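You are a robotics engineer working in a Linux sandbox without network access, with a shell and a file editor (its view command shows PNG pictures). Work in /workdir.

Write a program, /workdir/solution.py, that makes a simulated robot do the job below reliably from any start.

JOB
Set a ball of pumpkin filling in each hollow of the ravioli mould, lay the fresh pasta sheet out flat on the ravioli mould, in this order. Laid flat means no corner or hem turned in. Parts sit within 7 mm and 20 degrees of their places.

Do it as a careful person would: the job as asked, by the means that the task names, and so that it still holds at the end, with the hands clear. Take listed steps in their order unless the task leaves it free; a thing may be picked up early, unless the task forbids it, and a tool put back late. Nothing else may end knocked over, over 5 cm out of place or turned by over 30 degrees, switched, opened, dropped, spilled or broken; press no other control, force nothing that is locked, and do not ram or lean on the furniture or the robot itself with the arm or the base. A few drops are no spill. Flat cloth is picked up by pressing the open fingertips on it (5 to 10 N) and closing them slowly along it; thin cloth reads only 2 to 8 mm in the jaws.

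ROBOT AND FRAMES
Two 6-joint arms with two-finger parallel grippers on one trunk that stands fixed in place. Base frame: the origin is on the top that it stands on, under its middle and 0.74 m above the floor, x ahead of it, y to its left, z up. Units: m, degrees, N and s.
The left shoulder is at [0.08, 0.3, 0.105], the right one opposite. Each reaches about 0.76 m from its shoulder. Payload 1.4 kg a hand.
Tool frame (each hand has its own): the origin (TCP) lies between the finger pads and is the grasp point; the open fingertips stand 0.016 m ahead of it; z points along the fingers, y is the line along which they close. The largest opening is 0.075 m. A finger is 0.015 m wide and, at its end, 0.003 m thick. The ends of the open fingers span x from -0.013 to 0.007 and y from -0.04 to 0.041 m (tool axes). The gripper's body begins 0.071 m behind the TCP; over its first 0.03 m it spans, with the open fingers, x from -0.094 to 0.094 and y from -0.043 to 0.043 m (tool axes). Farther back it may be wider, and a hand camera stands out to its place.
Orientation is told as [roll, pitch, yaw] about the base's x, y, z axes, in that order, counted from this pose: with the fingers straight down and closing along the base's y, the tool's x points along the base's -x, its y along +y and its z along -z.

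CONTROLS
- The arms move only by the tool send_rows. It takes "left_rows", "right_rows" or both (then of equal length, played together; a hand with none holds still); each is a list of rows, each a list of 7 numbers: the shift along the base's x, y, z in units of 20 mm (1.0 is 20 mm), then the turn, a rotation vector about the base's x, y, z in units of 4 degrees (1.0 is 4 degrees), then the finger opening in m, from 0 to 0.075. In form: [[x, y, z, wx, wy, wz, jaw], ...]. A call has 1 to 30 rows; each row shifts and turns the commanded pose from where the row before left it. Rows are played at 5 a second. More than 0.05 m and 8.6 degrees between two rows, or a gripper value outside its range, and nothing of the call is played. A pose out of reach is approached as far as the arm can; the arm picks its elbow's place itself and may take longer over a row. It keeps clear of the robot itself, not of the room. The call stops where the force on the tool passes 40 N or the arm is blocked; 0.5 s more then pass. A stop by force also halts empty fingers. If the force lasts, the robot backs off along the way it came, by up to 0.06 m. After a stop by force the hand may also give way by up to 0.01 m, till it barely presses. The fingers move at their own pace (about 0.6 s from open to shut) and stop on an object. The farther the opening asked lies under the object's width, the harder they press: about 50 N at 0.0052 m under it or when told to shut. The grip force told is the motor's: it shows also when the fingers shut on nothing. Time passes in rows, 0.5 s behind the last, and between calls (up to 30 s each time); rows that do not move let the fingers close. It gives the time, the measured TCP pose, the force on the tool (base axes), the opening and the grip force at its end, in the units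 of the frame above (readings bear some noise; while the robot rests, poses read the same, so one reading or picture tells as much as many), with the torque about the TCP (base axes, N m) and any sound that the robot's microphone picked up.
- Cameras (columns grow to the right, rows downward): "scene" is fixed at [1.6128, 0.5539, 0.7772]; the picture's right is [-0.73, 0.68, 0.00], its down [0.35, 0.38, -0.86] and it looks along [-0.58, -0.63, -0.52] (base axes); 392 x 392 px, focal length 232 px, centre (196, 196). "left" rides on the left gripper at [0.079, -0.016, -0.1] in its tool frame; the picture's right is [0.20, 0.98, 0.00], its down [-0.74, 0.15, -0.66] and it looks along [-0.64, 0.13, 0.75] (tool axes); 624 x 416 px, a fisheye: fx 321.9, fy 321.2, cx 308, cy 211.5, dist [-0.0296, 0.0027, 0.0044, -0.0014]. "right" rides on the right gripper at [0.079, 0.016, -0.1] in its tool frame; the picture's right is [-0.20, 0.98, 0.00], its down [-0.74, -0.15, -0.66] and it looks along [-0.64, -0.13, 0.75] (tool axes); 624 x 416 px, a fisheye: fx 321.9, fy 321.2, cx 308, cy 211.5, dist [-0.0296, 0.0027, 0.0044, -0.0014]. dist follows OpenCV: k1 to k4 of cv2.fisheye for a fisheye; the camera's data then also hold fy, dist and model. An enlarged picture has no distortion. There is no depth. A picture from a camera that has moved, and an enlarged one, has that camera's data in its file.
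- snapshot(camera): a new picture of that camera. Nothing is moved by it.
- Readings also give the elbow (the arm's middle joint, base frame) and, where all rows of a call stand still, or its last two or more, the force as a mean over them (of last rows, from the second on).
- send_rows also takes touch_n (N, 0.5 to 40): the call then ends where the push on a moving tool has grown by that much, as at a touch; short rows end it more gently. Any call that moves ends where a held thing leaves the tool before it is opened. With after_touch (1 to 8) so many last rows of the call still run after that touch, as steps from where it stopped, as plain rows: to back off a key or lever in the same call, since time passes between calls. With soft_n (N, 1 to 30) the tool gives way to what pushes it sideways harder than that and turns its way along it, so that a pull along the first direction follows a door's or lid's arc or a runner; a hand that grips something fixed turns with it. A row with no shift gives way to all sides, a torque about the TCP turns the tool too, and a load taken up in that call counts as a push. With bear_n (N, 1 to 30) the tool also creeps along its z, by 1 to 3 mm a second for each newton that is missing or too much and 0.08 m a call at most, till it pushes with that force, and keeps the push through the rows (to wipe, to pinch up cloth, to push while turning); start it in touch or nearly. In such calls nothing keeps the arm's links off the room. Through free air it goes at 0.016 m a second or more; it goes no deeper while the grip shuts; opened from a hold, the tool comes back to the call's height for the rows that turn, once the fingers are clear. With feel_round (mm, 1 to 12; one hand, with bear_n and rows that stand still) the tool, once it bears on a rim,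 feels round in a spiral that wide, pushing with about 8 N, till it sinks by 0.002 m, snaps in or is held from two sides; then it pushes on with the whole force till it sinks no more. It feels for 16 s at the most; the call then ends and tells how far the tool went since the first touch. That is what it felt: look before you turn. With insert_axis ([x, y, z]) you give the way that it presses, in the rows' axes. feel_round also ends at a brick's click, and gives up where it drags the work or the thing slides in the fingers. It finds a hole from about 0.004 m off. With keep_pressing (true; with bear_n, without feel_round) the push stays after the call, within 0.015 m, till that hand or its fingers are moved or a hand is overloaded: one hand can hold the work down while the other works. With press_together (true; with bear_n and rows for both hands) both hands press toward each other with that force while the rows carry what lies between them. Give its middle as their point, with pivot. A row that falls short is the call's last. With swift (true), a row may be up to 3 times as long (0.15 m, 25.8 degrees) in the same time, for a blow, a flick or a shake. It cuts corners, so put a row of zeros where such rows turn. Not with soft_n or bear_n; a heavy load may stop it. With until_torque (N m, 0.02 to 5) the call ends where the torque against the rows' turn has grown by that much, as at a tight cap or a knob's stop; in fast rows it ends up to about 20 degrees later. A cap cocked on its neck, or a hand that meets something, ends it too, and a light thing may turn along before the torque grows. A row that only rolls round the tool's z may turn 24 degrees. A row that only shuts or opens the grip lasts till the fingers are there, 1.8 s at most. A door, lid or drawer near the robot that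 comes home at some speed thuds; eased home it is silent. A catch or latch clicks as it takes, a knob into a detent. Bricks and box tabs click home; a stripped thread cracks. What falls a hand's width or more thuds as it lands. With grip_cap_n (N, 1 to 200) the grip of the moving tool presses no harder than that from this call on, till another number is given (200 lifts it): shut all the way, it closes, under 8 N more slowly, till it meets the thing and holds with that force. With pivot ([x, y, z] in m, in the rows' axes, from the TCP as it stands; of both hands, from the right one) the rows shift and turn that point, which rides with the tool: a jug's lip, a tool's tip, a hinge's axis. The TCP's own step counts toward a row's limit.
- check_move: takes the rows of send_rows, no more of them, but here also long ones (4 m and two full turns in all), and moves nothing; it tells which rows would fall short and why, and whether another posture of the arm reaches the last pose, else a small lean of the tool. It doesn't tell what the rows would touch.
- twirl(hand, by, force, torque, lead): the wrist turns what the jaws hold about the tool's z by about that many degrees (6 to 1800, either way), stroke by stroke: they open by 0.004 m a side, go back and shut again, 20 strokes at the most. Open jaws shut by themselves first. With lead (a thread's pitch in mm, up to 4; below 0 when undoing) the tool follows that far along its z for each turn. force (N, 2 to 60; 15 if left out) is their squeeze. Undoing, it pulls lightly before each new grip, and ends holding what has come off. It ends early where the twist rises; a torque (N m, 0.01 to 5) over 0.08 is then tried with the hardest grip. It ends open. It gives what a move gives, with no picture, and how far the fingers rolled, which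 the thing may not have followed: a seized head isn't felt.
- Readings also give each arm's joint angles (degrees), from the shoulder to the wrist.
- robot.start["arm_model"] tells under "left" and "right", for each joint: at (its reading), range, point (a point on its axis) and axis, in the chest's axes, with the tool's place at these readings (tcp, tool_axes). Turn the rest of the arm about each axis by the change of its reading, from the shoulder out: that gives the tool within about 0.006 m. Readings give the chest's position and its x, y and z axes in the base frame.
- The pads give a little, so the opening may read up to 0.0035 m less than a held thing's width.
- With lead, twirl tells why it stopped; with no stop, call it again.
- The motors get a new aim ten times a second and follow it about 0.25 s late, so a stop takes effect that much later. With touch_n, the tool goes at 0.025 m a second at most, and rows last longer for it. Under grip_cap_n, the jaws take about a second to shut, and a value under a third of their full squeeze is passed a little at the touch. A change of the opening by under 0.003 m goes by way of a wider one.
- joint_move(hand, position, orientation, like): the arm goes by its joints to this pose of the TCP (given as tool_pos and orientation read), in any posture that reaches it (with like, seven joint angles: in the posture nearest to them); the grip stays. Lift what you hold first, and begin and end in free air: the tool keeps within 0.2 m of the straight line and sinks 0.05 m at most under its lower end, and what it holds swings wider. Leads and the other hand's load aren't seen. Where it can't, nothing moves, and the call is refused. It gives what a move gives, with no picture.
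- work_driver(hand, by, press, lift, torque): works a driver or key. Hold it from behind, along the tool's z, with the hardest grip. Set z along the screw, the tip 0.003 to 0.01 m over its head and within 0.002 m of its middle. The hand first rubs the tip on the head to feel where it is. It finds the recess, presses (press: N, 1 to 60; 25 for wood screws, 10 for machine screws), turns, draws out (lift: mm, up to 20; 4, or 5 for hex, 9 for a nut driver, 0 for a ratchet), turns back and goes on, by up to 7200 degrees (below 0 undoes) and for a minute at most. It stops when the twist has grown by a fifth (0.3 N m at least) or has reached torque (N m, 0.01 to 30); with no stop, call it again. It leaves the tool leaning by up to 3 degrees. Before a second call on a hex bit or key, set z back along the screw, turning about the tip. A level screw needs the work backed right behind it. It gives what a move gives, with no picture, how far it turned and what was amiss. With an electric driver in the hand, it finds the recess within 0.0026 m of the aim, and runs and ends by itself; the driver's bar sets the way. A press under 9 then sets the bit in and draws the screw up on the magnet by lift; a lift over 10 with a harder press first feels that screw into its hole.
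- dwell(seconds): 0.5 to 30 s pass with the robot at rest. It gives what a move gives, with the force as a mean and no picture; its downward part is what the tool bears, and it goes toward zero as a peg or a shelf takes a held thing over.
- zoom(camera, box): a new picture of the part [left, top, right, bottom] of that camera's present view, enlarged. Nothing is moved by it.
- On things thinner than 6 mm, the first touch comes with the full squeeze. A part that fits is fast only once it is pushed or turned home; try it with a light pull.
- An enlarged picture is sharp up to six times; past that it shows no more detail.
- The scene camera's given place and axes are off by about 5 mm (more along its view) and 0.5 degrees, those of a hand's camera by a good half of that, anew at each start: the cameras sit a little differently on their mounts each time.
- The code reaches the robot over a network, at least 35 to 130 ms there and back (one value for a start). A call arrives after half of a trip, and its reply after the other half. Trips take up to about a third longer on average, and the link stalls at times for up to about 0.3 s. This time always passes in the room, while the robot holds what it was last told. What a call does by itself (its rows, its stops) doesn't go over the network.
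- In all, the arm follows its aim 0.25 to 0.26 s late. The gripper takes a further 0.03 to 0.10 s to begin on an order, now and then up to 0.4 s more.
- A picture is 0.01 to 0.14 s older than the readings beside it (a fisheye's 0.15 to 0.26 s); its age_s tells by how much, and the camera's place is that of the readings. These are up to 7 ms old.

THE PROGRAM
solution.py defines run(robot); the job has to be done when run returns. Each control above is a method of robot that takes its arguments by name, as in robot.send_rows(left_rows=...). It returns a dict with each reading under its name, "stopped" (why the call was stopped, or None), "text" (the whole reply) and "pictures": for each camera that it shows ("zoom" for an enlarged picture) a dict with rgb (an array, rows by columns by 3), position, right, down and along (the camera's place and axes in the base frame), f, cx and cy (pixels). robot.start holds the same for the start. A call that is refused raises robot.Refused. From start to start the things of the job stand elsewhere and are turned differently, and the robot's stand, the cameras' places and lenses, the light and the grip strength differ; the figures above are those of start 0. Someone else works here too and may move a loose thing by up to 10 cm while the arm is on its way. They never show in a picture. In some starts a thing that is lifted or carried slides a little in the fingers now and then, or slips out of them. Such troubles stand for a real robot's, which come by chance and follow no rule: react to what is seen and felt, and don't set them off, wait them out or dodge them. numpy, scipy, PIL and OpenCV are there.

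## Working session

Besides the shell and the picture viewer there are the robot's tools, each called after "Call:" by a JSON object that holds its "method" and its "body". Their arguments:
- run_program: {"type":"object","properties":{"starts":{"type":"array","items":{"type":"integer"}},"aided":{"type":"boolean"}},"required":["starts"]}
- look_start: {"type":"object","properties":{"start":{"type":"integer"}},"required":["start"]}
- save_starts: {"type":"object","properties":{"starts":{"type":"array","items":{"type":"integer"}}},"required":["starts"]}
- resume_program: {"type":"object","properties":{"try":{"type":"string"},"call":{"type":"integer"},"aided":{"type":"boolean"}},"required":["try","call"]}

Start 0 reads:
time_s: 0.0
left_tool_pos: [0.3991, 0.2974, 0.1315]
left_orientation: [-0.2, -0.3, 0.2]
left_contact_force: [-0.2, -0.5, 0.1]
left_ft_torque: [-0.01, -0.02, -0.02]
left_gripper_width: 0.075
left_grasp_force: 0.0
left_joint angles: [0.2, 24.8, 0.0, 72.7, 82.2, 89.8, 0.5]
left_elbow: [0.191, 0.2991, 0.3449]
right_tool_pos: [0.3998, -0.2972, 0.1309]
right_orientation: [0.3, -0.4, -0.3]
right_contact_force: [-0.6, 0.1, -0.5]
right_ft_torque: [0.02, -0.01, 0.0]
right_gripper_width: 0.075
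right_grasp_force: 0.1
right_joint angles: [0.3, 24.9, 0.0, 72.7, 81.9, 89.7, 0.5]
right_elbow: [0.1909, -0.2992, 0.3449]
chest position: [-0.0, -0.0001, 0.1049]
chest axes: [[1.0, 0.0, 0.0], [0.0, 1.0, 0.0], [0.0, 0.0, 1.0]]
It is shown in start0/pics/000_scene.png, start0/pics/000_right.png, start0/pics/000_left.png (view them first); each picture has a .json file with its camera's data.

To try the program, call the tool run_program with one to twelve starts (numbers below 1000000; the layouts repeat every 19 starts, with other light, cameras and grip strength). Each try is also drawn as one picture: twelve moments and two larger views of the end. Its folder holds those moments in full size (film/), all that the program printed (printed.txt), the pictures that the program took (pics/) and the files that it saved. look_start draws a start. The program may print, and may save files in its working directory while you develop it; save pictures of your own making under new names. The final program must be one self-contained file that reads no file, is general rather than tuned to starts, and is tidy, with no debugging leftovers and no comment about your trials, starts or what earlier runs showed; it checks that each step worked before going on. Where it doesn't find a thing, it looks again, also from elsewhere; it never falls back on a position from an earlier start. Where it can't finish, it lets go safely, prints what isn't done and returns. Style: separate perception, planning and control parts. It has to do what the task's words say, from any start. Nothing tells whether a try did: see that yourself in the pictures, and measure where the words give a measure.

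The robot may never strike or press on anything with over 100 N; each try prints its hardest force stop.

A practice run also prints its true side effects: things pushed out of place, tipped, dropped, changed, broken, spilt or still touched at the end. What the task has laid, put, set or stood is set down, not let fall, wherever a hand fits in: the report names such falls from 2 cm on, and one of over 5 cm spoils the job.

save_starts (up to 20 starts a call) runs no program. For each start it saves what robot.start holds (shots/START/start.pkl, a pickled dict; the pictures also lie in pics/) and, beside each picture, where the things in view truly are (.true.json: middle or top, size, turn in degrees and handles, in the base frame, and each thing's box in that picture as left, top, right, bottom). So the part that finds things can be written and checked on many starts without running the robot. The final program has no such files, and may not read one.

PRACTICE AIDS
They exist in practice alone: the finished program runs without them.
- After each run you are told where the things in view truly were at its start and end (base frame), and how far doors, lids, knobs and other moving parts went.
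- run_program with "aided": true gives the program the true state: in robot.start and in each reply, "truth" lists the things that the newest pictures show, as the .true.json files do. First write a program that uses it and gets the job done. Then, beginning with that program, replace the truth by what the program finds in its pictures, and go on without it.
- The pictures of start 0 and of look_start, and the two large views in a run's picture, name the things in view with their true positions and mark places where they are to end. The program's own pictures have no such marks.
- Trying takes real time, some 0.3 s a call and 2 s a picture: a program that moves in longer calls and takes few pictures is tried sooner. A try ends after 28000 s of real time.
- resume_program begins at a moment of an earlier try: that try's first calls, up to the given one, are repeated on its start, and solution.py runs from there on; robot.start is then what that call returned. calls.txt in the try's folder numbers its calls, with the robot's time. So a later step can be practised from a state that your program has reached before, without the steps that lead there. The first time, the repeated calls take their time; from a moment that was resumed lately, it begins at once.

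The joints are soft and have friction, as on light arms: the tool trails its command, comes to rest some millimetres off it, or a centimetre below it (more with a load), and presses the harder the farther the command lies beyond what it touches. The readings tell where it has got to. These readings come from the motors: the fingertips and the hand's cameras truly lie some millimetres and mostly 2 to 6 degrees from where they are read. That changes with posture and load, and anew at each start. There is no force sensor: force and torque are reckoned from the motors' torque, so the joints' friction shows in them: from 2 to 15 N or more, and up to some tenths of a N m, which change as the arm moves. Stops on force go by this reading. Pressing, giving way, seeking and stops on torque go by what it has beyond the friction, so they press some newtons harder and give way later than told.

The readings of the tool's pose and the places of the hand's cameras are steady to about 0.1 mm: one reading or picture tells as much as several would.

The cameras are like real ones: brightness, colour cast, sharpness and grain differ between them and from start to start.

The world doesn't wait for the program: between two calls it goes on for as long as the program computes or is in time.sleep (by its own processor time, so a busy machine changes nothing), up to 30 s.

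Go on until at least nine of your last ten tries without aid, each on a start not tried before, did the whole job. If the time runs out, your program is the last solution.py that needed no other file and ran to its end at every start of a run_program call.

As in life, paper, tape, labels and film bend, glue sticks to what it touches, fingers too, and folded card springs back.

```bash
cd /workdir && ls -laR . | head -50 && cat start0/pics/*.json
```

```text
.:
total 16
drwxr-xr-x  4 agent agent 4096 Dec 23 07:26 .
drwxr-xr-x 22 root  root  4096 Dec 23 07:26 ..
drwxr-xr-x  2 agent agent 4096 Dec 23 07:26 pics
drwxr-xr-x  3 agent agent 4096 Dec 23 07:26 start0

./pics:
total 8
drwxr-xr-x 2 agent agent 4096 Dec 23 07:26 .
drwxr-xr-x 4 agent agent 4096 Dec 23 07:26 ..

./start0:
total 12
drwxr-xr-x 3 agent agent 4096 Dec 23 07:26 .
drwxr-xr-x 4 agent agent 4096 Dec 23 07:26 ..
drwxr-xr-x 2 agent agent 4096 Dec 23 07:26 pics

./start0/pics:
total 916
drwxr-xr-x 2 agent agent   4096 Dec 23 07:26 .
drwxr-xr-x 3 agent agent   4096 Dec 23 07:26 ..
-rw-r--r-- 1 agent agent    275 Jan  1  1970 000_left.json
-rw-r--r-- 1 agent agent 384254 Jan  1  1970 000_left.png
-rw-r--r-- 1 agent agent    277 Jan  1  1970 000_right.json
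-rw-r--r-- 1 agent agent 288925 Jan  1  1970 000_right.png
-rw-r--r-- 1 agent agent    198 Jan  1  1970 000_scene.json
-rw-r--r-- 1 agent agent 240269 Jan  1  1970 000_scene.png
{"position": [0.3195, 0.2809, 0.2312], "right": [-0.2081, 0.9781, -0.0034], "down": [0.734, 0.1584, 0.6604], "along": [0.6465, 0.1349, -0.7509], "f": 321.9, "cx": 308.0, "cy": 211.5, "fy": 321.2, "dist": [-0.0296, 0.0027, 0.0044, -0.0014], "model": "fisheye", "age_s": 0.235}{"position": [0.3211, -0.2816, 0.2306], "right": [0.2059, 0.9785, 0.0083], "down": [0.7326, -0.1598, 0.6616], "along": [0.6487, -0.1302, -0.7498], "f": 321.9, "cx": 308.0, "cy": 211.5, "fy": 321.2, "dist": [-0.0296, 0.0027, 0.0044, -0.0014], "model": "fisheye", "age_s": 0.223}{"position": [1.6128, 0.5539, 0.7772], "right": [-0.7306, 0.6828, 0.0], "down": [0.3527, 0.3775, -0.8562], "along": [-0.5846, -0.6256, -0.5166], "f": 231.8, "cx": 196.0, "cy": 196.0, "age_s": 0.049}
```

View /workdir/start0/pics/000_scene.png

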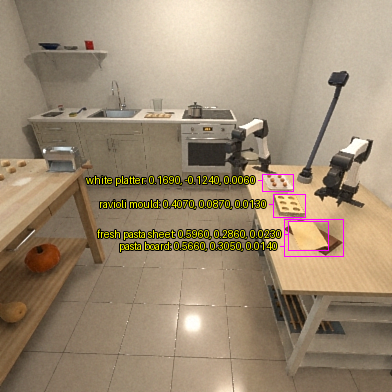

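View /workdir/start0/pics/000_right.png

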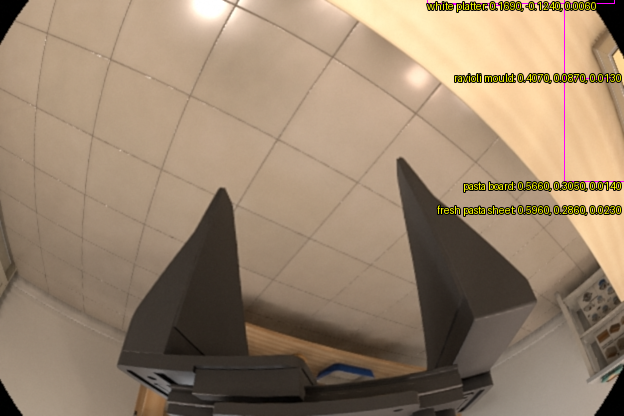

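View /workdir/start0/pics/000_left.png

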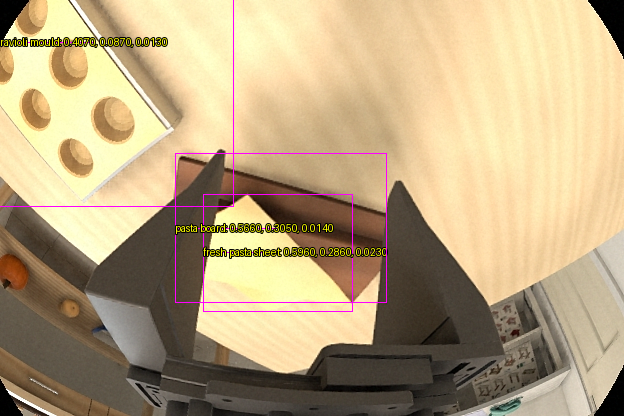

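Call:
{"method": "save_starts", "body": {"starts": [0,1,2,3,4,5,6,7,8,9,10,11,12,13,14,15,16,17,18]}}

```text
shots/0: start.pkl, pics/000_scene.true.json, pics/000_right.true.json, pics/000_left.true.json
shots/1: start.pkl, pics/000_scene.true.json, pics/000_right.true.json, pics/000_left.true.json
shots/2: start.pkl, pics/000_scene.true.json, pics/000_right.true.json, pics/000_left.true.json
shots/3: start.pkl, pics/000_scene.true.json, pics/000_right.true.json, pics/000_left.true.json
shots/4: start.pkl, pics/000_scene.true.json, pics/000_right.true.json, pics/000_left.true.json
shots/5: start.pkl, pics/000_scene.true.json, pics/000_right.true.json, pics/000_left.true.json
shots/6: start.pkl, pics/000_scene.true.json, pics/000_right.true.json, pics/000_left.true.json
shots/7: start.pkl, pics/000_scene.true.json, pics/000_right.true.json, pics/000_left.true.json
shots/8: start.pkl, pics/000_scene.true.json, pics/000_right.true.json, pics/000_left.true.json
shots/9: start.pkl, pics/000_scene.true.json, pics/000_right.true.json, pics/000_left.true.json
shots/10: start.pkl, pics/000_scene.true.json, pics/000_right.true.json, pics/000_left.true.json
shots/11: start.pkl, pics/000_scene.true.json, pics/000_right.true.json, pics/000_left.true.json
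shots/12: start.pkl, pics/000_scene.true.json, pics/000_right.true.json, pics/000_left.true.json
shots/13: start.pkl, pics/000_scene.true.json, pics/000_right.true.json, pics/000_left.true.json
shots/14: start.pkl, pics/000_scene.true.json, pics/000_right.true.json, pics/000_left.true.json
shots/15: start.pkl, pics/000_scene.true.json, pics/000_right.true.json, pics/000_left.true.json
shots/16: start.pkl, pics/000_scene.true.json, pics/000_right.true.json, pics/000_left.true.json
shots/17: start.pkl, pics/000_scene.true.json, pics/000_right.true.json, pics/000_left.true.json
shots/18: start.pkl, pics/000_scene.true.json, pics/000_right.true.json, pics/000_left.true.json
```

Call:
{"method": "look_start", "body": {"start": 1}}

```text
time_s: 0.0
left_tool_pos: [0.3998, 0.2971, 0.1184]
left_orientation: [-0.3, -0.5, 0.2]
left_contact_force: [-0.4, -0.8, -0.6]
left_ft_torque: [-0.03, -0.01, 0.0]
left_gripper_width: 0.0749
left_grasp_force: 0.0
left_joint angles: [0.3, 24.6, 0.0, 75.9, 79.0, 89.7, 0.5]
left_elbow: [0.1899, 0.2992, 0.3449]
right_tool_pos: [0.3996, -0.2976, 0.1308]
right_orientation: [0.3, -0.5, -0.3]
right_contact_force: [0.3, 0.2, 0.3]
right_ft_torque: [0.0, -0.02, -0.01]
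right_gripper_width: 0.0749
right_grasp_force: 0.0
right_joint angles: [0.2, 24.8, 0.0, 72.8, 81.9, 89.7, 0.5]
right_elbow: [0.1909, -0.2988, 0.3449]
chest position: [0.0001, -0.0, 0.105]
chest axes: [[1.0, 0.0, 0.0], [0.0, 1.0, 0.0], [0.0, 0.0, 1.0]]
pictures: runs/002_start1/pics/000_scene.png, runs/002_start1/pics/000_right.png, runs/002_start1/pics/000_left.png
```

```bash
cd /workdir && ls . runs shots shots/0 shots/0/pics && cat shots/0/pics/*.true.json && python3 -c "
import pickle
d=pickle.load(open('shots/0/start.pkl','rb'))
for k,v in d.items():
    if k!='pictures': print(k,v)
    else:
        for c,p in v.items(): print(c,{a:(b if a!='rgb' else b.shape) for a,b in p.items()})
"; nproc; free -g; python3 -V; pip list 2>/dev/null
```

```text
.:
pics
runs
shots
start0

runs:
002_start1

shots:
0
1
10
11
12
13
14
15
16
17
18
2
3
4
5
6
7
8
9

shots/0:
pics
start.pkl

shots/0/pics:
000_left.json
000_left.png
000_left.true.json
000_right.json
000_right.png
000_right.true.json
000_scene.json
000_scene.png
000_scene.true.json
{"time_s": 0.0, "things": [{"name": "ravioli mould", "centre": [0.407, 0.087, 0.013], "size": [0.2, 0.14, 0.026], "yaw": 40.0, "tilt": 0, "foot_top_z": [0.0, 0.026], "box": [-47, -123, 233, 206]}, {"name": "fresh pasta sheet", "centre": [0.596, 0.286, 0.023], "corners": [[0.577, 0.172, 0.026], [0.704, 0.307, 0.001], [0.618, 0.396, 0.03], [0.488, 0.267, 0.026]], "top_z": 0.03, "own_corners": [[0.577, 0.172, 0.026], [0.704, 0.307, 0.001], [0.618, 0.396, 0.03], [0.488, 0.267, 0.026]], "lies_open": 0.99, "box": [203, 194, 352, 311]}, {"name": "ravioli mould", "top": [0.407, 0.087, 0.026], "size": [0.192, 0.132], "yaw": 40.0}, {"name": "pasta board", "centre": [0.566, 0.305, 0.014], "size": [0.23, 0.15, 0.028], "yaw": 81.0, "tilt": 0, "foot_top_z":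 [0.0, 0.028], "box": [175, 153, 386, 302]}, {"name": "white platter", "centre": [0.169, -0.124, 0.006], "size": [0.24, 0.17, 0.012], "yaw": 46.0, "tilt": 0, "foot_top_z": [0.0, 0.012]}]}{"time_s": 0.0, "things": [{"name": "ravioli mould", "centre": [0.407, 0.087, 0.013], "size": [0.2, 0.14, 0.026], "yaw": 40.0, "tilt": 0, "foot_top_z": [0.0, 0.026], "box": [564, -25, 662, 181]}, {"name": "fresh pasta sheet", "centre": [0.596, 0.286, 0.023], "corners": [[0.577, 0.172, 0.026], [0.704, 0.307, 0.001], [0.618, 0.396, 0.03], [0.488, 0.267, 0.026]], "top_z": 0.03, "own_corners": [[0.577, 0.172, 0.026], [0.704, 0.307, 0.001], [0.618, 0.396, 0.03], [0.488, 0.267, 0.026]], "lies_open": 0.99, "box": [655, 192, 663, 232]}, {"name": "ravioli mould", "top": [0.407, 0.087, 0.026], "size": [0.192, 0.132], "yaw": 40.0}, {"name": "pasta board", "centre": [0.566, 0.305, 0.014], "size": [0.23, 0.15, 0.028], "yaw": 81.0, "tilt": 0, "foot_top_z": [0.0, 0.028], "box": [638, 161, 663, 214]}, {"name": "white platter", "centre": [0.169, -0.124, 0.006], "size": [0.24, 0.17, 0.012], "yaw": 46.0, "tilt": 0, "foot_top_z": [0.0, 0.012], "box": [427, -129, 614, 3]}]}{"time_s": 0.0, "things": [{"name": "ravioli mould", "centre": [0.407, 0.087, 0.013], "size": [0.2, 0.14, 0.026], "yaw": 40.0, "tilt": 0, "foot_top_z": [0.0, 0.026], "box": [273, 194, 305, 217]}, {"name": "fresh pasta sheet", "centre": [0.596, 0.286, 0.023], "corners": [[0.577, 0.172, 0.026], [0.704, 0.307, 0.001], [0.618, 0.396, 0.03], [0.488, 0.267, 0.026]], "top_z": 0.03, "own_corners": [[0.577, 0.172, 0.026], [0.704, 0.307, 0.001], [0.618, 0.396, 0.03], [0.488, 0.267, 0.026]], "lies_open": 0.99, "box": [288, 221, 328, 250]}, {"name": "ravioli mould", "top": [0.407, 0.087, 0.026], "size": [0.192, 0.132], "yaw": 40.0}, {"name": "pasta board",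 "centre": [0.566, 0.305, 0.014], "size": [0.23, 0.15, 0.028], "yaw": 81.0, "tilt": 0, "foot_top_z": [0.0, 0.028], "box": [284, 219, 343, 256]}, {"name": "white platter", "centre": [0.169, -0.124, 0.006], "size": [0.24, 0.17, 0.012], "yaw": 46.0, "tilt": 0, "foot_top_z": [0.0, 0.012], "box": [262, 174, 293, 191]}]}stopped None
text time_s: 0.0
left_tool_pos: [0.3991, 0.2974, 0.1315]
left_orientation: [-0.2, -0.3, 0.2]
left_contact_force: [-0.2, -0.5, 0.1]
left_ft_torque: [-0.01, -0.02, -0.02]
left_gripper_width: 0.075
left_grasp_force: 0.0
left_joint angles: [0.2, 24.8, 0.0, 72.7, 82.2, 89.8, 0.5]
left_elbow: [0.191, 0.2991, 0.3449]
right_tool_pos: [0.3998, -0.2972, 0.1309]
right_orientation: [0.3, -0.4, -0.3]
right_contact_force: [-0.6, 0.1, -0.5]
right_ft_torque: [0.02, -0.01, 0.0]
right_gripper_width: 0.075
right_grasp_force: 0.1
right_joint angles: [0.3, 24.9, 0.0, 72.7, 81.9, 89.7, 0.5]
right_elbow: [0.1909, -0.2992, 0.3449]
chest position: [-0.0, -0.0001, 0.1049]
chest axes: [[1.0, 0.0, 0.0], [0.0, 1.0, 0.0], [0.0, 0.0, 1.0]]
time_s 0.0
left_tool_pos [0.3991, 0.2974, 0.1315]
left_orientation [-0.2, -0.3, 0.2]
left_contact_force [-0.2, -0.5, 0.1]
left_ft_torque [-0.01, -0.02, -0.02]
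left_gripper_width 0.075
left_grasp_force 0.0
left_joint angles [0.2, 24.8, 0.0, 72.7, 82.2, 89.8, 0.5]
left_elbow [0.191, 0.2991, 0.3449]
right_tool_pos [0.3998, -0.2972, 0.1309]
right_orientation [0.3, -0.4, -0.3]
right_contact_force [-0.6, 0.1, -0.5]
right_ft_torque [0.02, -0.01, 0.0]
right_gripper_width 0.075
right_grasp_force 0.1
right_joint angles [0.3, 24.9, 0.0, 72.7, 81.9, 89.7, 0.5]
right_elbow [0.1909, -0.2992, 0.3449]
chest position [-0.0, -0.0001, 0.1049]
chest axes [[1.0, 0.0, 0.0], [0.0, 1.0, 0.0], [0.0, 0.0, 1.0]]
scene {'position': array([1.6128, 0.5539, 0.7772]), 'right': array([-0.7306,  0.6828,  0.    ]), 'down': array([ 0.3527,  0.3775, -0.8562]), 'along': array([-0.5846, -0.6256, -0.5166]), 'f': 231.8, 'cx': 196.0, 'cy': 196.0, 'age_s': 0.049, 'rgb': (392, 392, 3)}
right {'position': array([ 0.3211, -0.2816,  0.2306]), 'right': array([0.2059, 0.9785, 0.0083]), 'down': array([ 0.7326, -0.1598,  0.6616]), 'along': array([ 0.6487, -0.1302, -0.7498]), 'f': 321.9, 'cx': 308.0, 'cy': 211.5, 'fy': 321.2, 'dist': array([-0.0296,  0.0027,  0.0044, -0.0014]), 'model': 'fisheye', 'age_s': 0.223, 'rgb': (416, 624, 3)}
left {'position': array([0.3195, 0.2809, 0.2312]), 'right': array([-0.2081,  0.9781, -0.0034]), 'down': array([0.734 , 0.1584, 0.6604]), 'along': array([ 0.6465,  0.1349, -0.7509]), 'f': 321.9, 'cx': 308.0, 'cy': 211.5, 'fy': 321.2, 'dist': array([-0.0296,  0.0027,  0.0044, -0.0014]), 'model': 'fisheye', 'age_s': 0.235, 'rgb': (416, 624, 3)}
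arm_model {'left': {'at': [0.23, 24.85, 0.0, 72.66, 82.2, 89.78, 0.48], 'range': [[-148.0, 173.0], [-88.0, 118.0], [0.0, 0.0], [2.0, 175.0], [-88.0, 88.0], [2.0, 178.0], [-118.0, 118.0]], 'point': [[0.06, 0.3, -0.0409], [0.08, 0.2999, 0.0], [0.08, 0.2999, 0.0], [0.1909, 0.2994, 0.2396], [0.4417, 0.2984, 0.2671], [0.4815, 0.2983, 0.1933], [0.4422, 0.2983, 0.1578]], 'axis': [[0.0, 0.0, -1.0], [0.004, 1.0, 0.0], [0.0, 0.0, 0.0], [0.004, 1.0, 0.0], [0.004, 1.0, 0.0], [1.0, -0.004, 0.0051], [-0.005, 0.0038, 1.0]], 'slides': [False, False, False, False, False, False, False], 'tcp': [0.3989, 0.2976, 0.0265], 'tool_axes': [[-1.0, -0.0043, -0.005], [-0.0043, 1.0, -0.0038], [0.005, -0.0038, -1.0]]}, 'right': {'at': [0.26, 24.9, 0.0, 72.73, 81.94, 89.71, 0.53], 'range': [[-148.0, 173.0], [-88.0, 118.0], [0.0, 0.0], [2.0, 175.0], [-88.0, 88.0], [2.0, 178.0], [-118.0, 118.0]], 'point': [[0.06, -0.3, -0.0409], [0.08, -0.2999, 0.0], [0.08, -0.2999, 0.0], [0.1911, -0.2994, 0.2395], [0.4419, -0.2982, 0.2664], [0.482, -0.2981, 0.1927], [0.4427, -0.2981, 0.1571]], 'axis': [[0.0, 0.0, 1.0], [-0.0046, 1.0, 0.0], [0.0, 0.0, 0.0], [-0.0046, 1.0, 0.0], [-0.0046, 1.0, 0.0], [-1.0, -0.0046, -0.0074], [0.0074, 0.0051, -1.0]], 'slides': [False, False, False, False, False, False, False], 'tcp': [0.3997, -0.2972, 0.0258], 'tool_axes': [[-1.0, 0.0047, -0.0074], [0.0047, 1.0, 0.0051], [0.0074, 0.0051, -1.0]]}}
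2
               total        used        free      shared  buff/cache   available
Mem:               3           0           3           0           0           3
Swap:              0           0           0
Python 3.13.15
```

```bash
cd /workdir && python3 -c "
import json,pickle
import numpy as np
from PIL import Image
for s in range(19):
    t=json.load(open(f'shots/{s}/pics/000_scene.true.json'))
    d=pickle.load(open(f'shots/{s}/start.pkl','rb'))
    print('==',s,d['left_tool_pos'],d['right_tool_pos'],d['chest position'],d['scene']['position'],d['scene']['f'], d['scene']['rgb'].shape, d['left']['rgb'].shape, d['left']['f'])
    for x in t['things']:
        print('   ',x['name'],x.get('centre',x.get('top')),x.get('size'),x.get('yaw'),x.get('corners',''),x.get('lies_open',''))
ims=[Image.open(f'shots/{s}/pics/000_scene.png') for s in range(19)]
W=Image.new('RGB',(392*5,392*4))
for i,im in enumerate(ims): W.paste(im,((i%5)*392,(i//5)*392))
W.save('pics/all_scene.png')
"
```

```text
Traceback (most recent call last):
  File "<string>", line 8, in <module>
    print('==',s,d['left_tool_pos'],d['right_tool_pos'],d['chest position'],d['scene']['position'],d['scene']['f'], d['scene']['rgb'].shape, d['left']['rgb'].shape, d['left']['f'])
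                                                                            ~^^^^^^^^^
KeyError: 'scene'
```

View /workdir/pics/all_scene.png

```text
The path /workdir/pics/all_scene.png does not exist. Please provide a valid path.
```

```bash
cd /workdir && python3 -c "
import json,pickle
import numpy as np
from PIL import Image
for s in range(19):
    t=json.load(open(f'shots/{s}/pics/000_scene.true.json'))
    d=pickle.load(open(f'shots/{s}/start.pkl','rb'))
    P=d['pictures']
    print('==',s,d['left_tool_pos'],d['right_tool_pos'],d['chest position'],P['scene']['position'],P['scene']['f'], P['scene']['rgb'].shape, P['left']['rgb'].shape, P['left']['f'])
    for x in t['things']:
        print('   ',x['name'],x.get('centre',x.get('top')),x.get('size'),x.get('yaw'),x.get('corners',''),x.get('lies_open',''))
ims=[Image.open(f'shots/{s}/pics/000_scene.png') for s in range(19)]
W=Image.new('RGB',(392*5,392*4))
for i,im in enumerate(ims): W.paste(im,((i%5)*392,(i//5)*392))
W.save('pics/all_scene.png')
"
```

```text
== 0 [0.3991, 0.2974, 0.1315] [0.3998, -0.2972, 0.1309] [-0.0, -0.0001, 0.1049] [1.6128 0.5539 0.7772] 231.8 (392, 392, 3) (416, 624, 3) 321.9
    ravioli mould [0.407, 0.087, 0.013] [0.2, 0.14, 0.026] 40.0  
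    fresh pasta sheet [0.596, 0.286, 0.023] None None [[0.577, 0.172, 0.026], [0.704, 0.307, 0.001], [0.618, 0.396, 0.03], [0.488, 0.267, 0.026]] 0.99
    ravioli mould [0.407, 0.087, 0.026] [0.192, 0.132] 40.0  
    pasta board [0.566, 0.305, 0.014] [0.23, 0.15, 0.028] 81.0  
    white platter [0.169, -0.124, 0.006] [0.24, 0.17, 0.012] 46.0  
== 1 [0.3998, 0.2971, 0.1184] [0.3996, -0.2976, 0.1308] [0.0001, -0.0, 0.105] [0.5993 0.9216 1.2334] 404.4 (392, 392, 3) (416, 624, 3) 321.9
    ravioli mould [0.206, 0.22, 0.013] [0.2, 0.14, 0.026] -95.0  
    pumpkin filling ball [0.104, 0.591, 0.018] [0.03, 0.029, 0.025] -90.0  
    pumpkin filling ball [0.102, 0.52, 0.018] [0.03, 0.029, 0.025] -137.0  
    pumpkin filling ball [0.092, 0.455, 0.018] [0.03, 0.029, 0.025] 102.0  
    pumpkin filling ball [0.178, 0.579, 0.018] [0.03, 0.029, 0.025] 169.0  
    pumpkin filling ball [0.175, 0.516, 0.018] [0.03, 0.029, 0.025] 48.0  
    pumpkin filling ball [0.165, 0.45, 0.018] [0.03, 0.029, 0.025] -98.0  
    fresh pasta sheet [0.131, -0.076, 0.016] None None [[0.069, 0.018, 0.001], [0.07, -0.172, 0.001], [0.191, -0.166, 0.029], [0.191, 0.018, 0.032]] 0.95
    ravioli mould [0.206, 0.22, 0.026] [0.192, 0.132] -95.0  
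    pasta board [0.187, -0.112, 0.014] [0.23, 0.15, 0.028] -109.0  
    white platter [0.136, 0.518, 0.006] [0.24, 0.17, 0.012] -95.0  
== 2 [0.3991, 0.2973, 0.1201] [0.3992, -0.2977, 0.1309] [-0.0001, 0.0, 0.105] [1.8155 0.3272 0.8127] 257.3 (392, 392, 3) (416, 624, 3) 321.9
    ravioli mould [0.4, 0.122, 0.013] [0.2, 0.14, 0.026] 49.0  
    pumpkin filling ball [0.254, -0.11, 0.018] [0.03, 0.029, 0.025] -117.0  
    fresh pasta sheet [0.597, 0.287, 0.024] None None [[0.573, 0.178, 0.001], [0.707, 0.312, 0.01], [0.617, 0.396, 0.029], [0.487, 0.265, 0.029]] 0.99
    ravioli mould [0.4, 0.122, 0.026] [0.192, 0.132] 49.0  
    pasta board [0.587, 0.313, 0.014] [0.23, 0.15, 0.028] 37.0  
    white platter [0.18, -0.131, 0.006] [0.24, 0.17, 0.012] 45.0  
== 3 [0.3992, 0.2971, 0.1312] [0.3993, -0.2972, 0.1308] [-0.0, 0.0, 0.1049] [1.3003 0.6593 0.8525] 238.5 (392, 392, 3) (416, 624, 3) 321.9
    ravioli mould [0.387, 0.072, 0.013] [0.2, 0.14, 0.026] 50.0  
    pumpkin filling ball [0.254, -0.11, 0.018] [0.03, 0.029, 0.025] -117.0  
    fresh pasta sheet [0.597, 0.286, 0.024] None None [[0.575, 0.178, 0.001], [0.711, 0.307, 0.023], [0.617, 0.395, 0.029], [0.49, 0.266, 0.015]] 0.99
    ravioli mould [0.387, 0.072, 0.026] [0.192, 0.132] 50.0  
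    pasta board [0.615, 0.325, 0.014] [0.23, 0.15, 0.028] 30.0  
    white platter [0.18, -0.131, 0.006] [0.24, 0.17, 0.012] 45.0  
== 4 [0.3987, 0.2974, 0.1315] [0.3979, -0.2976, 0.1308] [0.0, 0.0001, 0.1049] [1.3216 0.6543 0.8393] 236.5 (392, 392, 3) (416, 624, 3) 321.9
    ravioli mould [0.391, 0.091, 0.013] [0.2, 0.14, 0.026] 53.0  
    pumpkin filling ball [0.254, -0.114, 0.018] [0.03, 0.029, 0.025] -119.0  
    fresh pasta sheet [0.597, 0.287, 0.025] None None [[0.572, 0.177, 0.009], [0.704, 0.313, 0.001], [0.617, 0.396, 0.029], [0.487, 0.266, 0.029]] 0.99
    ravioli mould [0.391, 0.091, 0.026] [0.192, 0.132] 53.0  
    pasta board [0.569, 0.286, 0.014] [0.23, 0.15, 0.028] 49.0  
    white platter [0.18, -0.133, 0.006] [0.24, 0.17, 0.012] 43.0  
== 5 [0.3963, 0.2974, 0.132] [0.3993, -0.2976, 0.1313] [-0.0002, 0.0001, 0.1049] [0.3561 0.3156 1.1481] 308.9 (392, 392, 3) (416, 624, 3) 321.9
    ravioli mould [0.404, 0.093, 0.013] [0.2, 0.14, 0.026] 61.0  
    pumpkin filling ball [0.151, -0.201, 0.018] [0.03, 0.029, 0.025] 47.0  
    pumpkin filling ball [0.201, -0.15, 0.018] [0.03, 0.029, 0.025] 0.0  
    pumpkin filling ball [0.252, -0.109, 0.018] [0.03, 0.029, 0.025] -121.0  
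    pumpkin filling ball [0.105, -0.142, 0.018] [0.03, 0.029, 0.025] -54.0  
    pumpkin filling ball [0.15, -0.098, 0.018] [0.03, 0.029, 0.025] -175.0  
    pumpkin filling ball [0.201, -0.056, 0.018] [0.03, 0.029, 0.025] 39.0  
    fresh pasta sheet [0.598, 0.286, 0.026] None None [[0.577, 0.172, 0.026], [0.704, 0.308, 0.001], [0.618, 0.396, 0.029], [0.497, 0.264, 0.001]] 0.99
    ravioli mould [0.404, 0.093, 0.026] [0.192, 0.132] 61.0  
    pasta board [0.595, 0.302, 0.014] [0.23, 0.15, 0.028] 75.0  
    white platter [0.177, -0.126, 0.006] [0.24, 0.17, 0.012] 42.0  
== 6 [0.3972, 0.297, 0.1321] [0.3989, -0.298, 0.131] [0.0, -0.0001, 0.1051] [0.6239 0.602  0.9974] 239.4 (392, 392, 3) (416, 624, 3) 321.9
    ravioli mould [0.396, 0.1, 0.013] [0.2, 0.14, 0.026] 42.0  
    pumpkin filling ball [0.195, -0.056, 0.018] [0.03, 0.029, 0.025] 49.0  
    fresh pasta sheet [0.598, 0.287, 0.024] None None [[0.578, 0.18, 0.001], [0.703, 0.309, 0.001], [0.617, 0.396, 0.029], [0.494, 0.266, 0.001]] 0.98
    ravioli mould [0.396, 0.1, 0.026] [0.192, 0.132] 42.0  
    pasta board [0.615, 0.334, 0.014] [0.23, 0.15, 0.028] 76.0  
    white platter [0.183, -0.129, 0.006] [0.24, 0.17, 0.012] 52.0  
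== 7 [0.3984, 0.2972, 0.136] [0.3998, -0.2975, 0.1308] [-0.0001, 0.0001, 0.1051] [0.5664 0.3744 1.1768] 253.8 (392, 392, 3) (416, 624, 3) 321.9
    ravioli mould [0.387, 0.077, 0.013] [0.2, 0.14, 0.026] 31.0  
    pumpkin filling ball [0.255, -0.112, 0.018] [0.03, 0.029, 0.025] -121.0  
    pumpkin filling ball [0.152, -0.1, 0.018] [0.03, 0.029, 0.025] -175.0  
    pumpkin filling ball [0.204, -0.058, 0.018] [0.03, 0.029, 0.025] 39.0  
    fresh pasta sheet [0.597, 0.287, 0.027] None None [[0.577, 0.172, 0.029], [0.703, 0.311, 0.001], [0.617, 0.396, 0.029], [0.488, 0.266, 0.019]] 1.0
    ravioli mould [0.387, 0.077, 0.026] [0.192, 0.132] 31.0  
    pasta board [0.591, 0.29, 0.014] [0.23, 0.15, 0.028] 60.0  
    white platter [0.18, -0.128, 0.006] [0.24, 0.17, 0.012] 42.0  
== 8 [0.3999, 0.2975, 0.1181] [0.3991, -0.2976, 0.1312] [0.0, -0.0, 0.105] [0.497  0.7298 1.3288] 348.8 (392, 392, 3) (416, 624, 3) 321.9
    ravioli mould [0.403, 0.08, 0.013] [0.2, 0.14, 0.026] 42.0  
    pumpkin filling ball [0.156, -0.21, 0.018] [0.03, 0.029, 0.025] 50.0  
    pumpkin filling ball [0.203, -0.158, 0.018] [0.03, 0.029, 0.025] 2.0  
    pumpkin filling ball [0.253, -0.114, 0.018] [0.03, 0.029, 0.025] -118.0  
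    pumpkin filling ball [0.107, -0.153, 0.018] [0.03, 0.029, 0.025] -51.0  
    pumpkin filling ball [0.15, -0.107, 0.018] [0.03, 0.029, 0.025] -173.0  
    pumpkin filling ball [0.2, -0.063, 0.018] [0.03, 0.029, 0.025] 42.0  
    fresh pasta sheet [0.596, 0.287, 0.019] None None [[0.571, 0.176, 0.001], [0.706, 0.31, 0.001], [0.619, 0.395, 0.029], [0.488, 0.265, 0.029]] 0.96
    ravioli mould [0.403, 0.08, 0.026] [0.192, 0.132] 42.0  
    pasta board [0.553, 0.316, 0.014] [0.23, 0.15, 0.028] 57.0  
    white platter [0.179, -0.134, 0.006] [0.24, 0.17, 0.012] 44.0  
== 9 [0.398, 0.2974, 0.1317] [0.3985, -0.2973, 0.1308] [-0.0002, 0.0001, 0.1051] [0.5313 0.9076 0.711 ] 332.0 (392, 392, 3) (416, 624, 3) 321.9
    ravioli mould [0.213, 0.207, 0.013] [0.2, 0.14, 0.026] -80.0  
    pumpkin filling ball [0.09, 0.589, 0.018] [0.03, 0.029, 0.025] -87.0  
    pumpkin filling ball [0.092, 0.518, 0.018] [0.03, 0.029, 0.025] -134.0  
    pumpkin filling ball [0.085, 0.453, 0.018] [0.03, 0.029, 0.025] 105.0  
    pumpkin filling ball [0.165, 0.581, 0.018] [0.03, 0.029, 0.025] 172.0  
    pumpkin filling ball [0.165, 0.518, 0.018] [0.03, 0.029, 0.025] 51.0  
    pumpkin filling ball [0.159, 0.452, 0.018] [0.03, 0.029, 0.025] -95.0  
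    fresh pasta sheet [0.131, -0.075, 0.023] None None [[0.07, 0.02, 0.001], [0.072, -0.17, 0.003], [0.193, -0.166, 0.029], [0.193, 0.018, 0.029]] 0.99
    ravioli mould [0.213, 0.207, 0.026] [0.192, 0.132] -80.0  
    pasta board [0.162, -0.072, 0.014] [0.23, 0.15, 0.028] -94.0  
    white platter [0.126, 0.518, 0.006] [0.24, 0.17, 0.012] -92.0  
== 10 [0.3979, 0.2974, 0.1319] [0.3995, -0.2976, 0.1309] [0.0001, 0.0, 0.1051] [1.0413 0.4361 1.152 ] 231.8 (392, 392, 3) (416, 624, 3) 321.9
    ravioli mould [0.4, 0.097, 0.013] [0.2, 0.14, 0.026] 43.0  
    pumpkin filling ball [0.264, -0.112, 0.018] [0.03, 0.029, 0.025] -113.0  
    fresh pasta sheet [0.597, 0.287, 0.019] None None [[0.572, 0.176, 0.001], [0.707, 0.311, 0.001], [0.619, 0.395, 0.029], [0.489, 0.265, 0.029]] 0.97
    ravioli mould [0.4, 0.097, 0.026] [0.192, 0.132] 43.0  
    pasta board [0.567, 0.333, 0.014] [0.23, 0.15, 0.028] 50.0  
    white platter [0.192, -0.138, 0.006] [0.24, 0.17, 0.012] 49.0  
== 11 [0.3969, 0.2977, 0.1332] [0.3985, -0.2975, 0.1311] [0.0, 0.0, 0.1048] [1.3868 0.745  1.2686] 309.1 (392, 392, 3) (416, 624, 3) 321.9
    ravioli mould [0.371, 0.086, 0.013] [0.2, 0.14, 0.026] 33.0  
    pumpkin filling ball [0.253, -0.102, 0.018] [0.03, 0.029, 0.025] -117.0  
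    fresh pasta sheet [0.596, 0.288, 0.023] None None [[0.571, 0.178, 0.001], [0.705, 0.313, 0.001], [0.617, 0.396, 0.029], [0.487, 0.266, 0.026]] 0.99
    ravioli mould [0.371, 0.086, 0.026] [0.192, 0.132] 33.0  
    pasta board [0.597, 0.33, 0.014] [0.23, 0.15, 0.028] 45.0  
    white platter [0.179, -0.124, 0.006] [0.24, 0.17, 0.012] 46.0  
== 12 [0.3986, 0.2977, 0.1341] [0.3988, -0.2975, 0.1309] [-0.0001, 0.0, 0.105] [1.6831 0.4294 0.8626] 243.4 (392, 392, 3) (416, 624, 3) 321.9
    ravioli mould [0.38, 0.093, 0.013] [0.2, 0.14, 0.026] 32.0  
    pumpkin filling ball [0.25, -0.099, 0.018] [0.03, 0.029, 0.025] -114.0  
    fresh pasta sheet [0.597, 0.287, 0.016] None None [[0.576, 0.177, 0.001], [0.71, 0.312, 0.007], [0.617, 0.393, 0.029], [0.487, 0.266, 0.022]] 0.96
    ravioli mould [0.38, 0.093, 0.026] [0.192, 0.132] 32.0  
    pasta board [0.578, 0.351, 0.014] [0.23, 0.15, 0.028] 18.0  
    white platter [0.177, -0.124, 0.006] [0.24, 0.17, 0.012] 49.0  
== 13 [0.3979, 0.297, 0.1303] [0.4, -0.2975, 0.1309] [0.0, -0.0, 0.1051] [0.9595 0.5553 1.0429] 229.4 (392, 392, 3) (416, 624, 3) 321.9
    ravioli mould [0.401, 0.094, 0.013] [0.2, 0.14, 0.026] 39.0  
    pumpkin filling ball [0.262, -0.127, 0.018] [0.03, 0.029, 0.025] -120.0  
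    fresh pasta sheet [0.598, 0.286, 0.026] None None [[0.577, 0.172, 0.029], [0.711, 0.307, 0.028], [0.62, 0.394, 0.016], [0.494, 0.261, 0.003]] 0.98
    ravioli mould [0.401, 0.094, 0.026] [0.192, 0.132] 39.0  
    pasta board [0.595, 0.254, 0.014] [0.23, 0.15, 0.028] 50.0  
    white platter [0.187, -0.143, 0.006] [0.24, 0.17, 0.012] 42.0  
== 14 [0.3988, 0.2971, 0.1252] [0.3974, -0.2976, 0.1296] [-0.0, -0.0, 0.1053] [0.4602 0.9698 0.7436] 364.8 (392, 392, 3) (416, 624, 3) 321.9
    ravioli mould [0.192, 0.179, 0.013] [0.2, 0.14, 0.026] -86.0  
    pumpkin filling ball [0.091, 0.585, 0.018] [0.03, 0.029, 0.025] -84.0  
    pumpkin filling ball [0.096, 0.514, 0.018] [0.03, 0.029, 0.025] -132.0  
    pumpkin filling ball [0.092, 0.448, 0.018] [0.03, 0.029, 0.025] 108.0  
    pumpkin filling ball [0.167, 0.58, 0.018] [0.03, 0.029, 0.025] 174.0  
    pumpkin filling ball [0.169, 0.517, 0.018] [0.03, 0.029, 0.025] 53.0  
    pumpkin filling ball [0.166, 0.45, 0.018] [0.03, 0.029, 0.025] -93.0  
    fresh pasta sheet [0.131, -0.075, 0.018] None None [[0.069, 0.02, 0.001], [0.071, -0.17, 0.001], [0.192, -0.166, 0.029], [0.191, 0.014, 0.015]] 0.97
    ravioli mould [0.192, 0.179, 0.026] [0.192, 0.132] -86.0  
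    pasta board [0.187, -0.12, 0.014] [0.23, 0.15, 0.028] -88.0  
    white platter [0.13, 0.515, 0.006] [0.24, 0.17, 0.012] -90.0  
== 15 [0.3985, 0.2974, 0.1319] [0.3987, -0.2975, 0.131] [0.0002, -0.0001, 0.105] [1.5811 0.5386 0.8069] 229.5 (392, 392, 3) (416, 624, 3) 321.9
    ravioli mould [0.395, 0.079, 0.013] [0.2, 0.14, 0.026] 60.0  
    pumpkin filling ball [0.261, -0.12, 0.018] [0.03, 0.029, 0.025] -118.0  
    fresh pasta sheet [0.597, 0.287, 0.021] None None [[0.573, 0.177, 0.001], [0.707, 0.313, 0.002], [0.618, 0.395, 0.029], [0.489, 0.265, 0.022]] 0.96
    ravioli mould [0.395, 0.079, 0.026] [0.192, 0.132] 60.0  
    pasta board [0.599, 0.339, 0.014] [0.23, 0.15, 0.028] 36.0  
    white platter [0.187, -0.141, 0.006] [0.24, 0.17, 0.012] 45.0  
== 16 [0.3988, 0.2973, 0.1321] [0.3986, -0.2975, 0.1309] [-0.0002, -0.0, 0.105] [0.9203 0.5253 1.1082] 225.4 (392, 392, 3) (416, 624, 3) 321.9
    ravioli mould [0.411, 0.093, 0.013] [0.2, 0.14, 0.026] 28.0  
    pumpkin filling ball [0.246, -0.094, 0.018] [0.03, 0.029, 0.025] -112.0  
    fresh pasta sheet [0.597, 0.287, 0.027] None None [[0.573, 0.18, 0.001], [0.711, 0.307, 0.029], [0.618, 0.394, 0.017], [0.487, 0.266, 0.028]] 1.0
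    ravioli mould [0.411, 0.093, 0.026] [0.192, 0.132] 28.0  
    pasta board [0.607, 0.298, 0.014] [0.23, 0.15, 0.028] 29.0  
    white platter [0.175, -0.122, 0.006] [0.24, 0.17, 0.012] 51.0  
== 17 [0.3991, 0.2973, 0.1223] [0.3996, -0.2974, 0.1307] [0.0, 0.0003, 0.105] [1.9099 0.5464 1.1112] 308.7 (392, 392, 3) (416, 624, 3) 321.9
    ravioli mould [0.388, 0.069, 0.013] [0.2, 0.14, 0.026] 29.0  
    pumpkin filling ball [0.254, -0.12, 0.018] [0.03, 0.029, 0.025] -119.0  
    fresh pasta sheet [0.597, 0.287, 0.023] None None [[0.576, 0.18, 0.001], [0.703, 0.305, 0.004], [0.617, 0.395, 0.024], [0.487, 0.265, 0.029]] 0.99
    ravioli mould [0.388, 0.069, 0.026] [0.192, 0.132] 29.0  
    pasta board [0.558, 0.304, 0.014] [0.23, 0.15, 0.028] 14.0  
    white platter [0.18, -0.138, 0.006] [0.24, 0.17, 0.012] 43.0  
== 18 [0.3997, 0.2969, 0.11] [0.3991, -0.2973, 0.1309] [0.0, -0.0, 0.1051] [1.6512 0.5145 0.7616] 227.4 (392, 392, 3) (416, 624, 3) 321.9
    ravioli mould [0.409, 0.084, 0.013] [0.2, 0.14, 0.026] 26.0  
    pumpkin filling ball [0.261, -0.126, 0.018] [0.03, 0.029, 0.025] -123.0  
    fresh pasta sheet [0.598, 0.286, 0.026] None None [[0.577, 0.175, 0.017], [0.707, 0.308, 0.013], [0.617, 0.396, 0.029], [0.494, 0.265, 0.001]] 0.99
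    ravioli mould [0.409, 0.084, 0.026] [0.192, 0.132] 26.0  
    pasta board [0.619, 0.306, 0.014] [0.23, 0.15, 0.028] 68.0  
    white platter [0.186, -0.14, 0.006] [0.24, 0.17, 0.012] 39.0  
```

View /workdir/pics/all_scene.png

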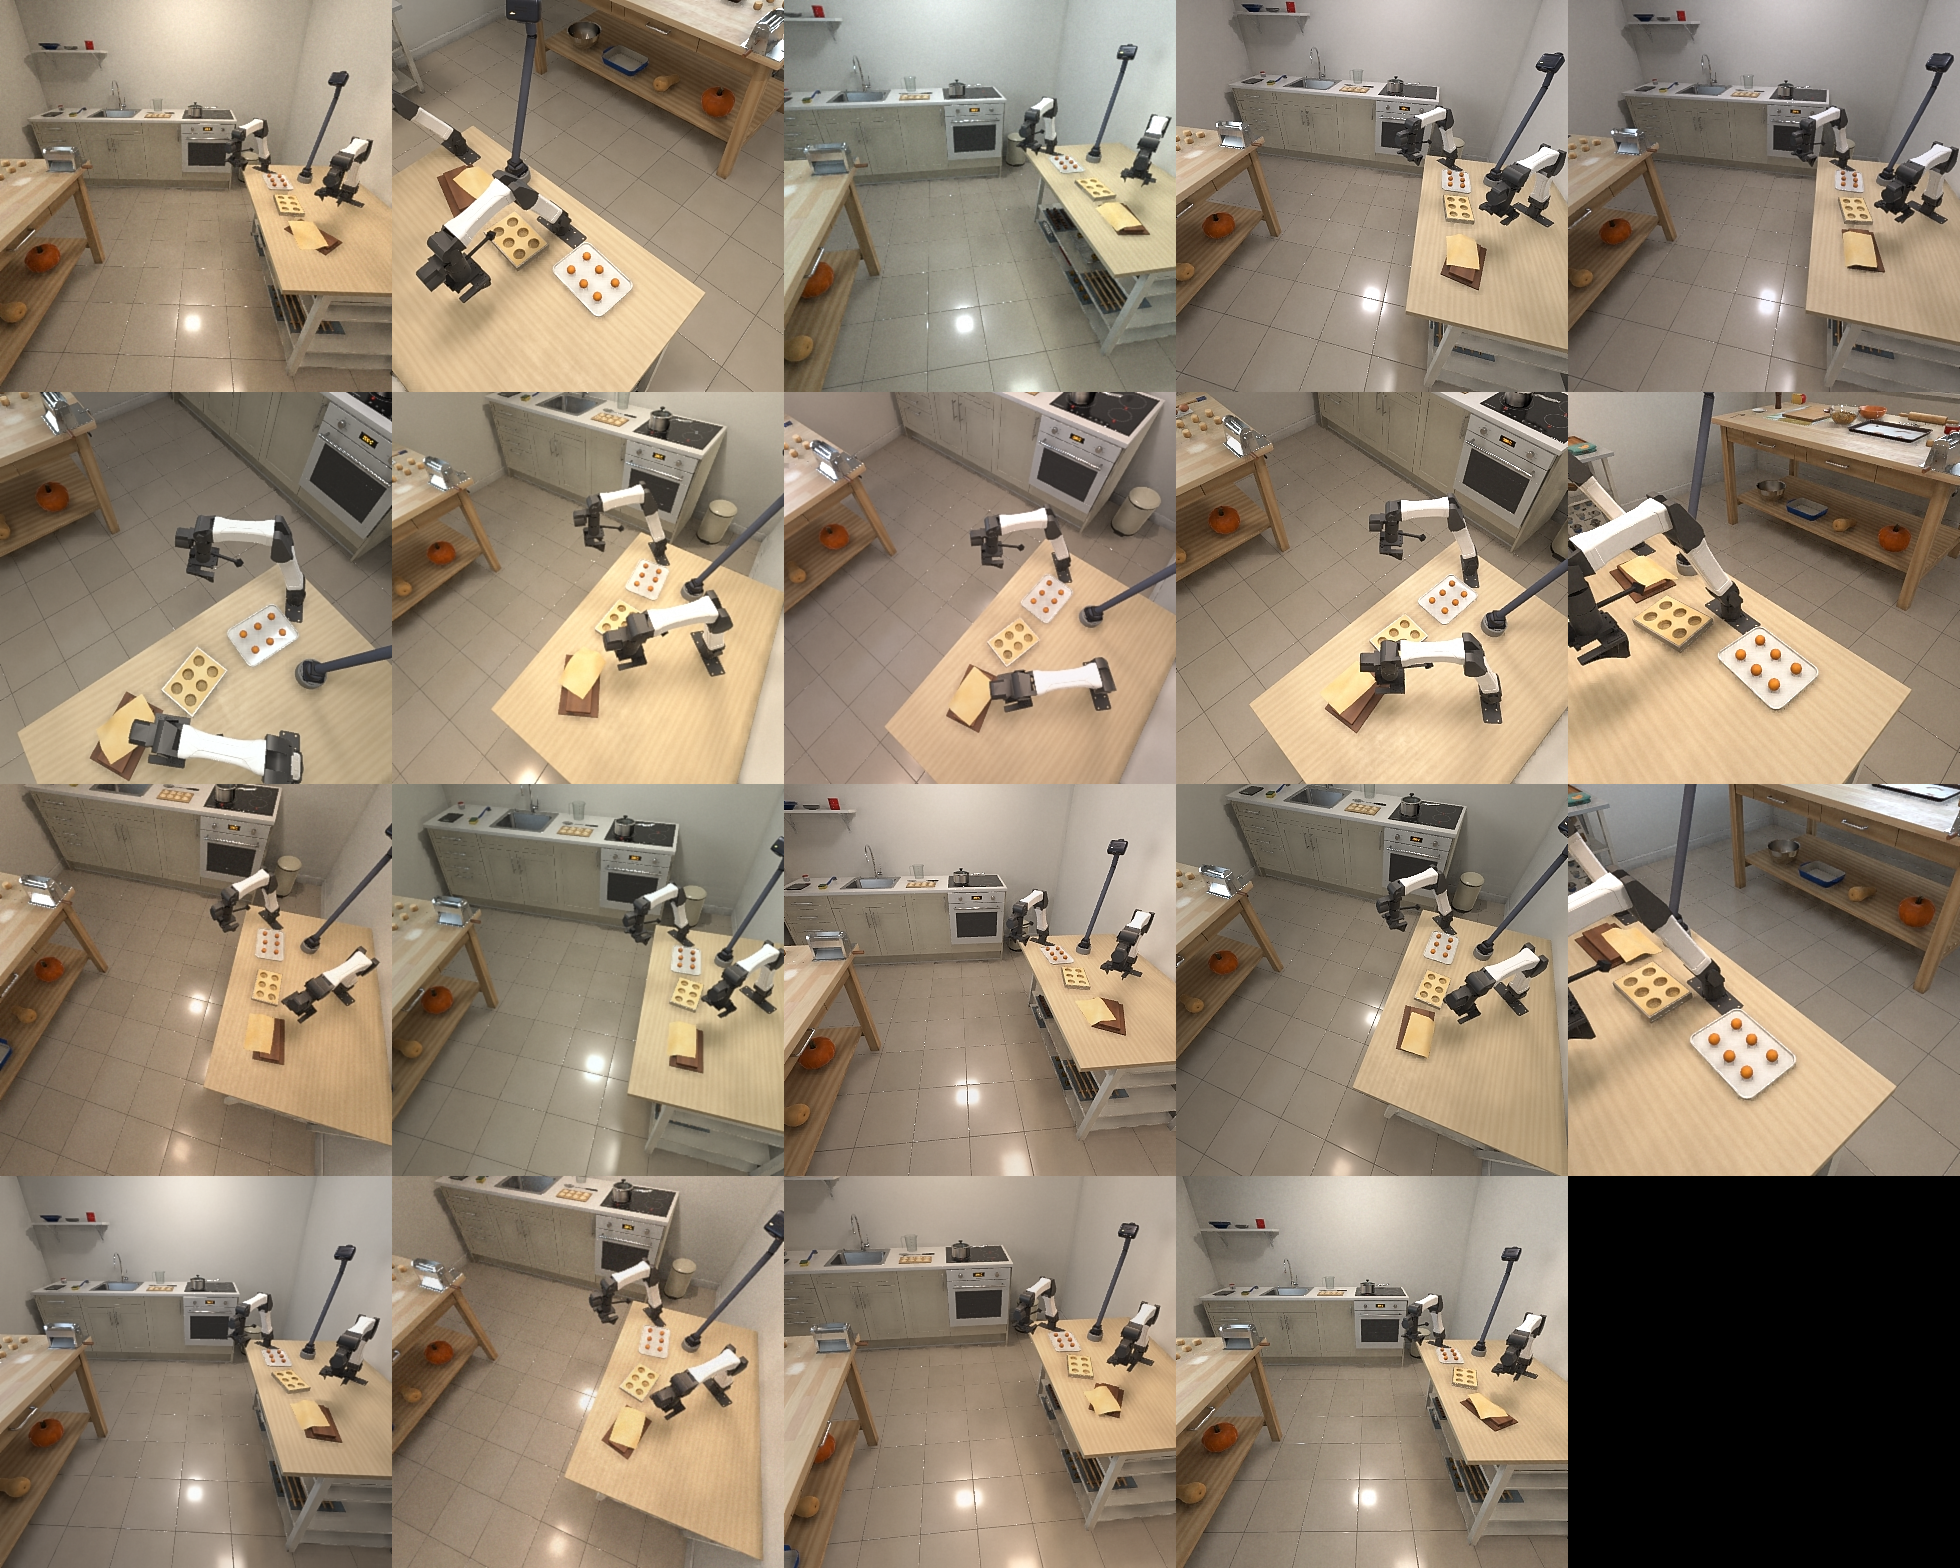

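```bash
cd /workdir && cat > solution.py <<'EOF'
import numpy as np, json
def proj(p,X):
    d=np.array(X)-p['position']
    z=d@p['along']
    return p['cx']+p['f']*(d@p['right'])/z, p['cy']+p['f']*(d@p['down'])/z
def run(robot):
    s=robot.start
    print(json.dumps(s['truth']))
    sc=s['pictures']['scene']
    seen=set()
    for t in s['truth'] if isinstance(s['truth'],list) else s['truth']['things']:
        if t['name'] in seen or 'ball' in t['name'] or 'board' in t['name']: continue
        seen.add(t['name'])
        u,v=proj(sc,t.get('centre'))
        d=np.linalg.norm(np.array(t['centre'])-sc['position'])
        r=max(0.17*sc['f']/d,20)
        out=robot.zoom(camera='scene',box=[int(u-r),int(v-r),int(u+r),int(v+r)])
        z=out['pictures']['zoom']
        print({k:(v if k!='rgb' else v.shape) for k,v in z.items()})
        print(out['text'])
    print(out.keys())
EOF
```

```text
(no output)
```

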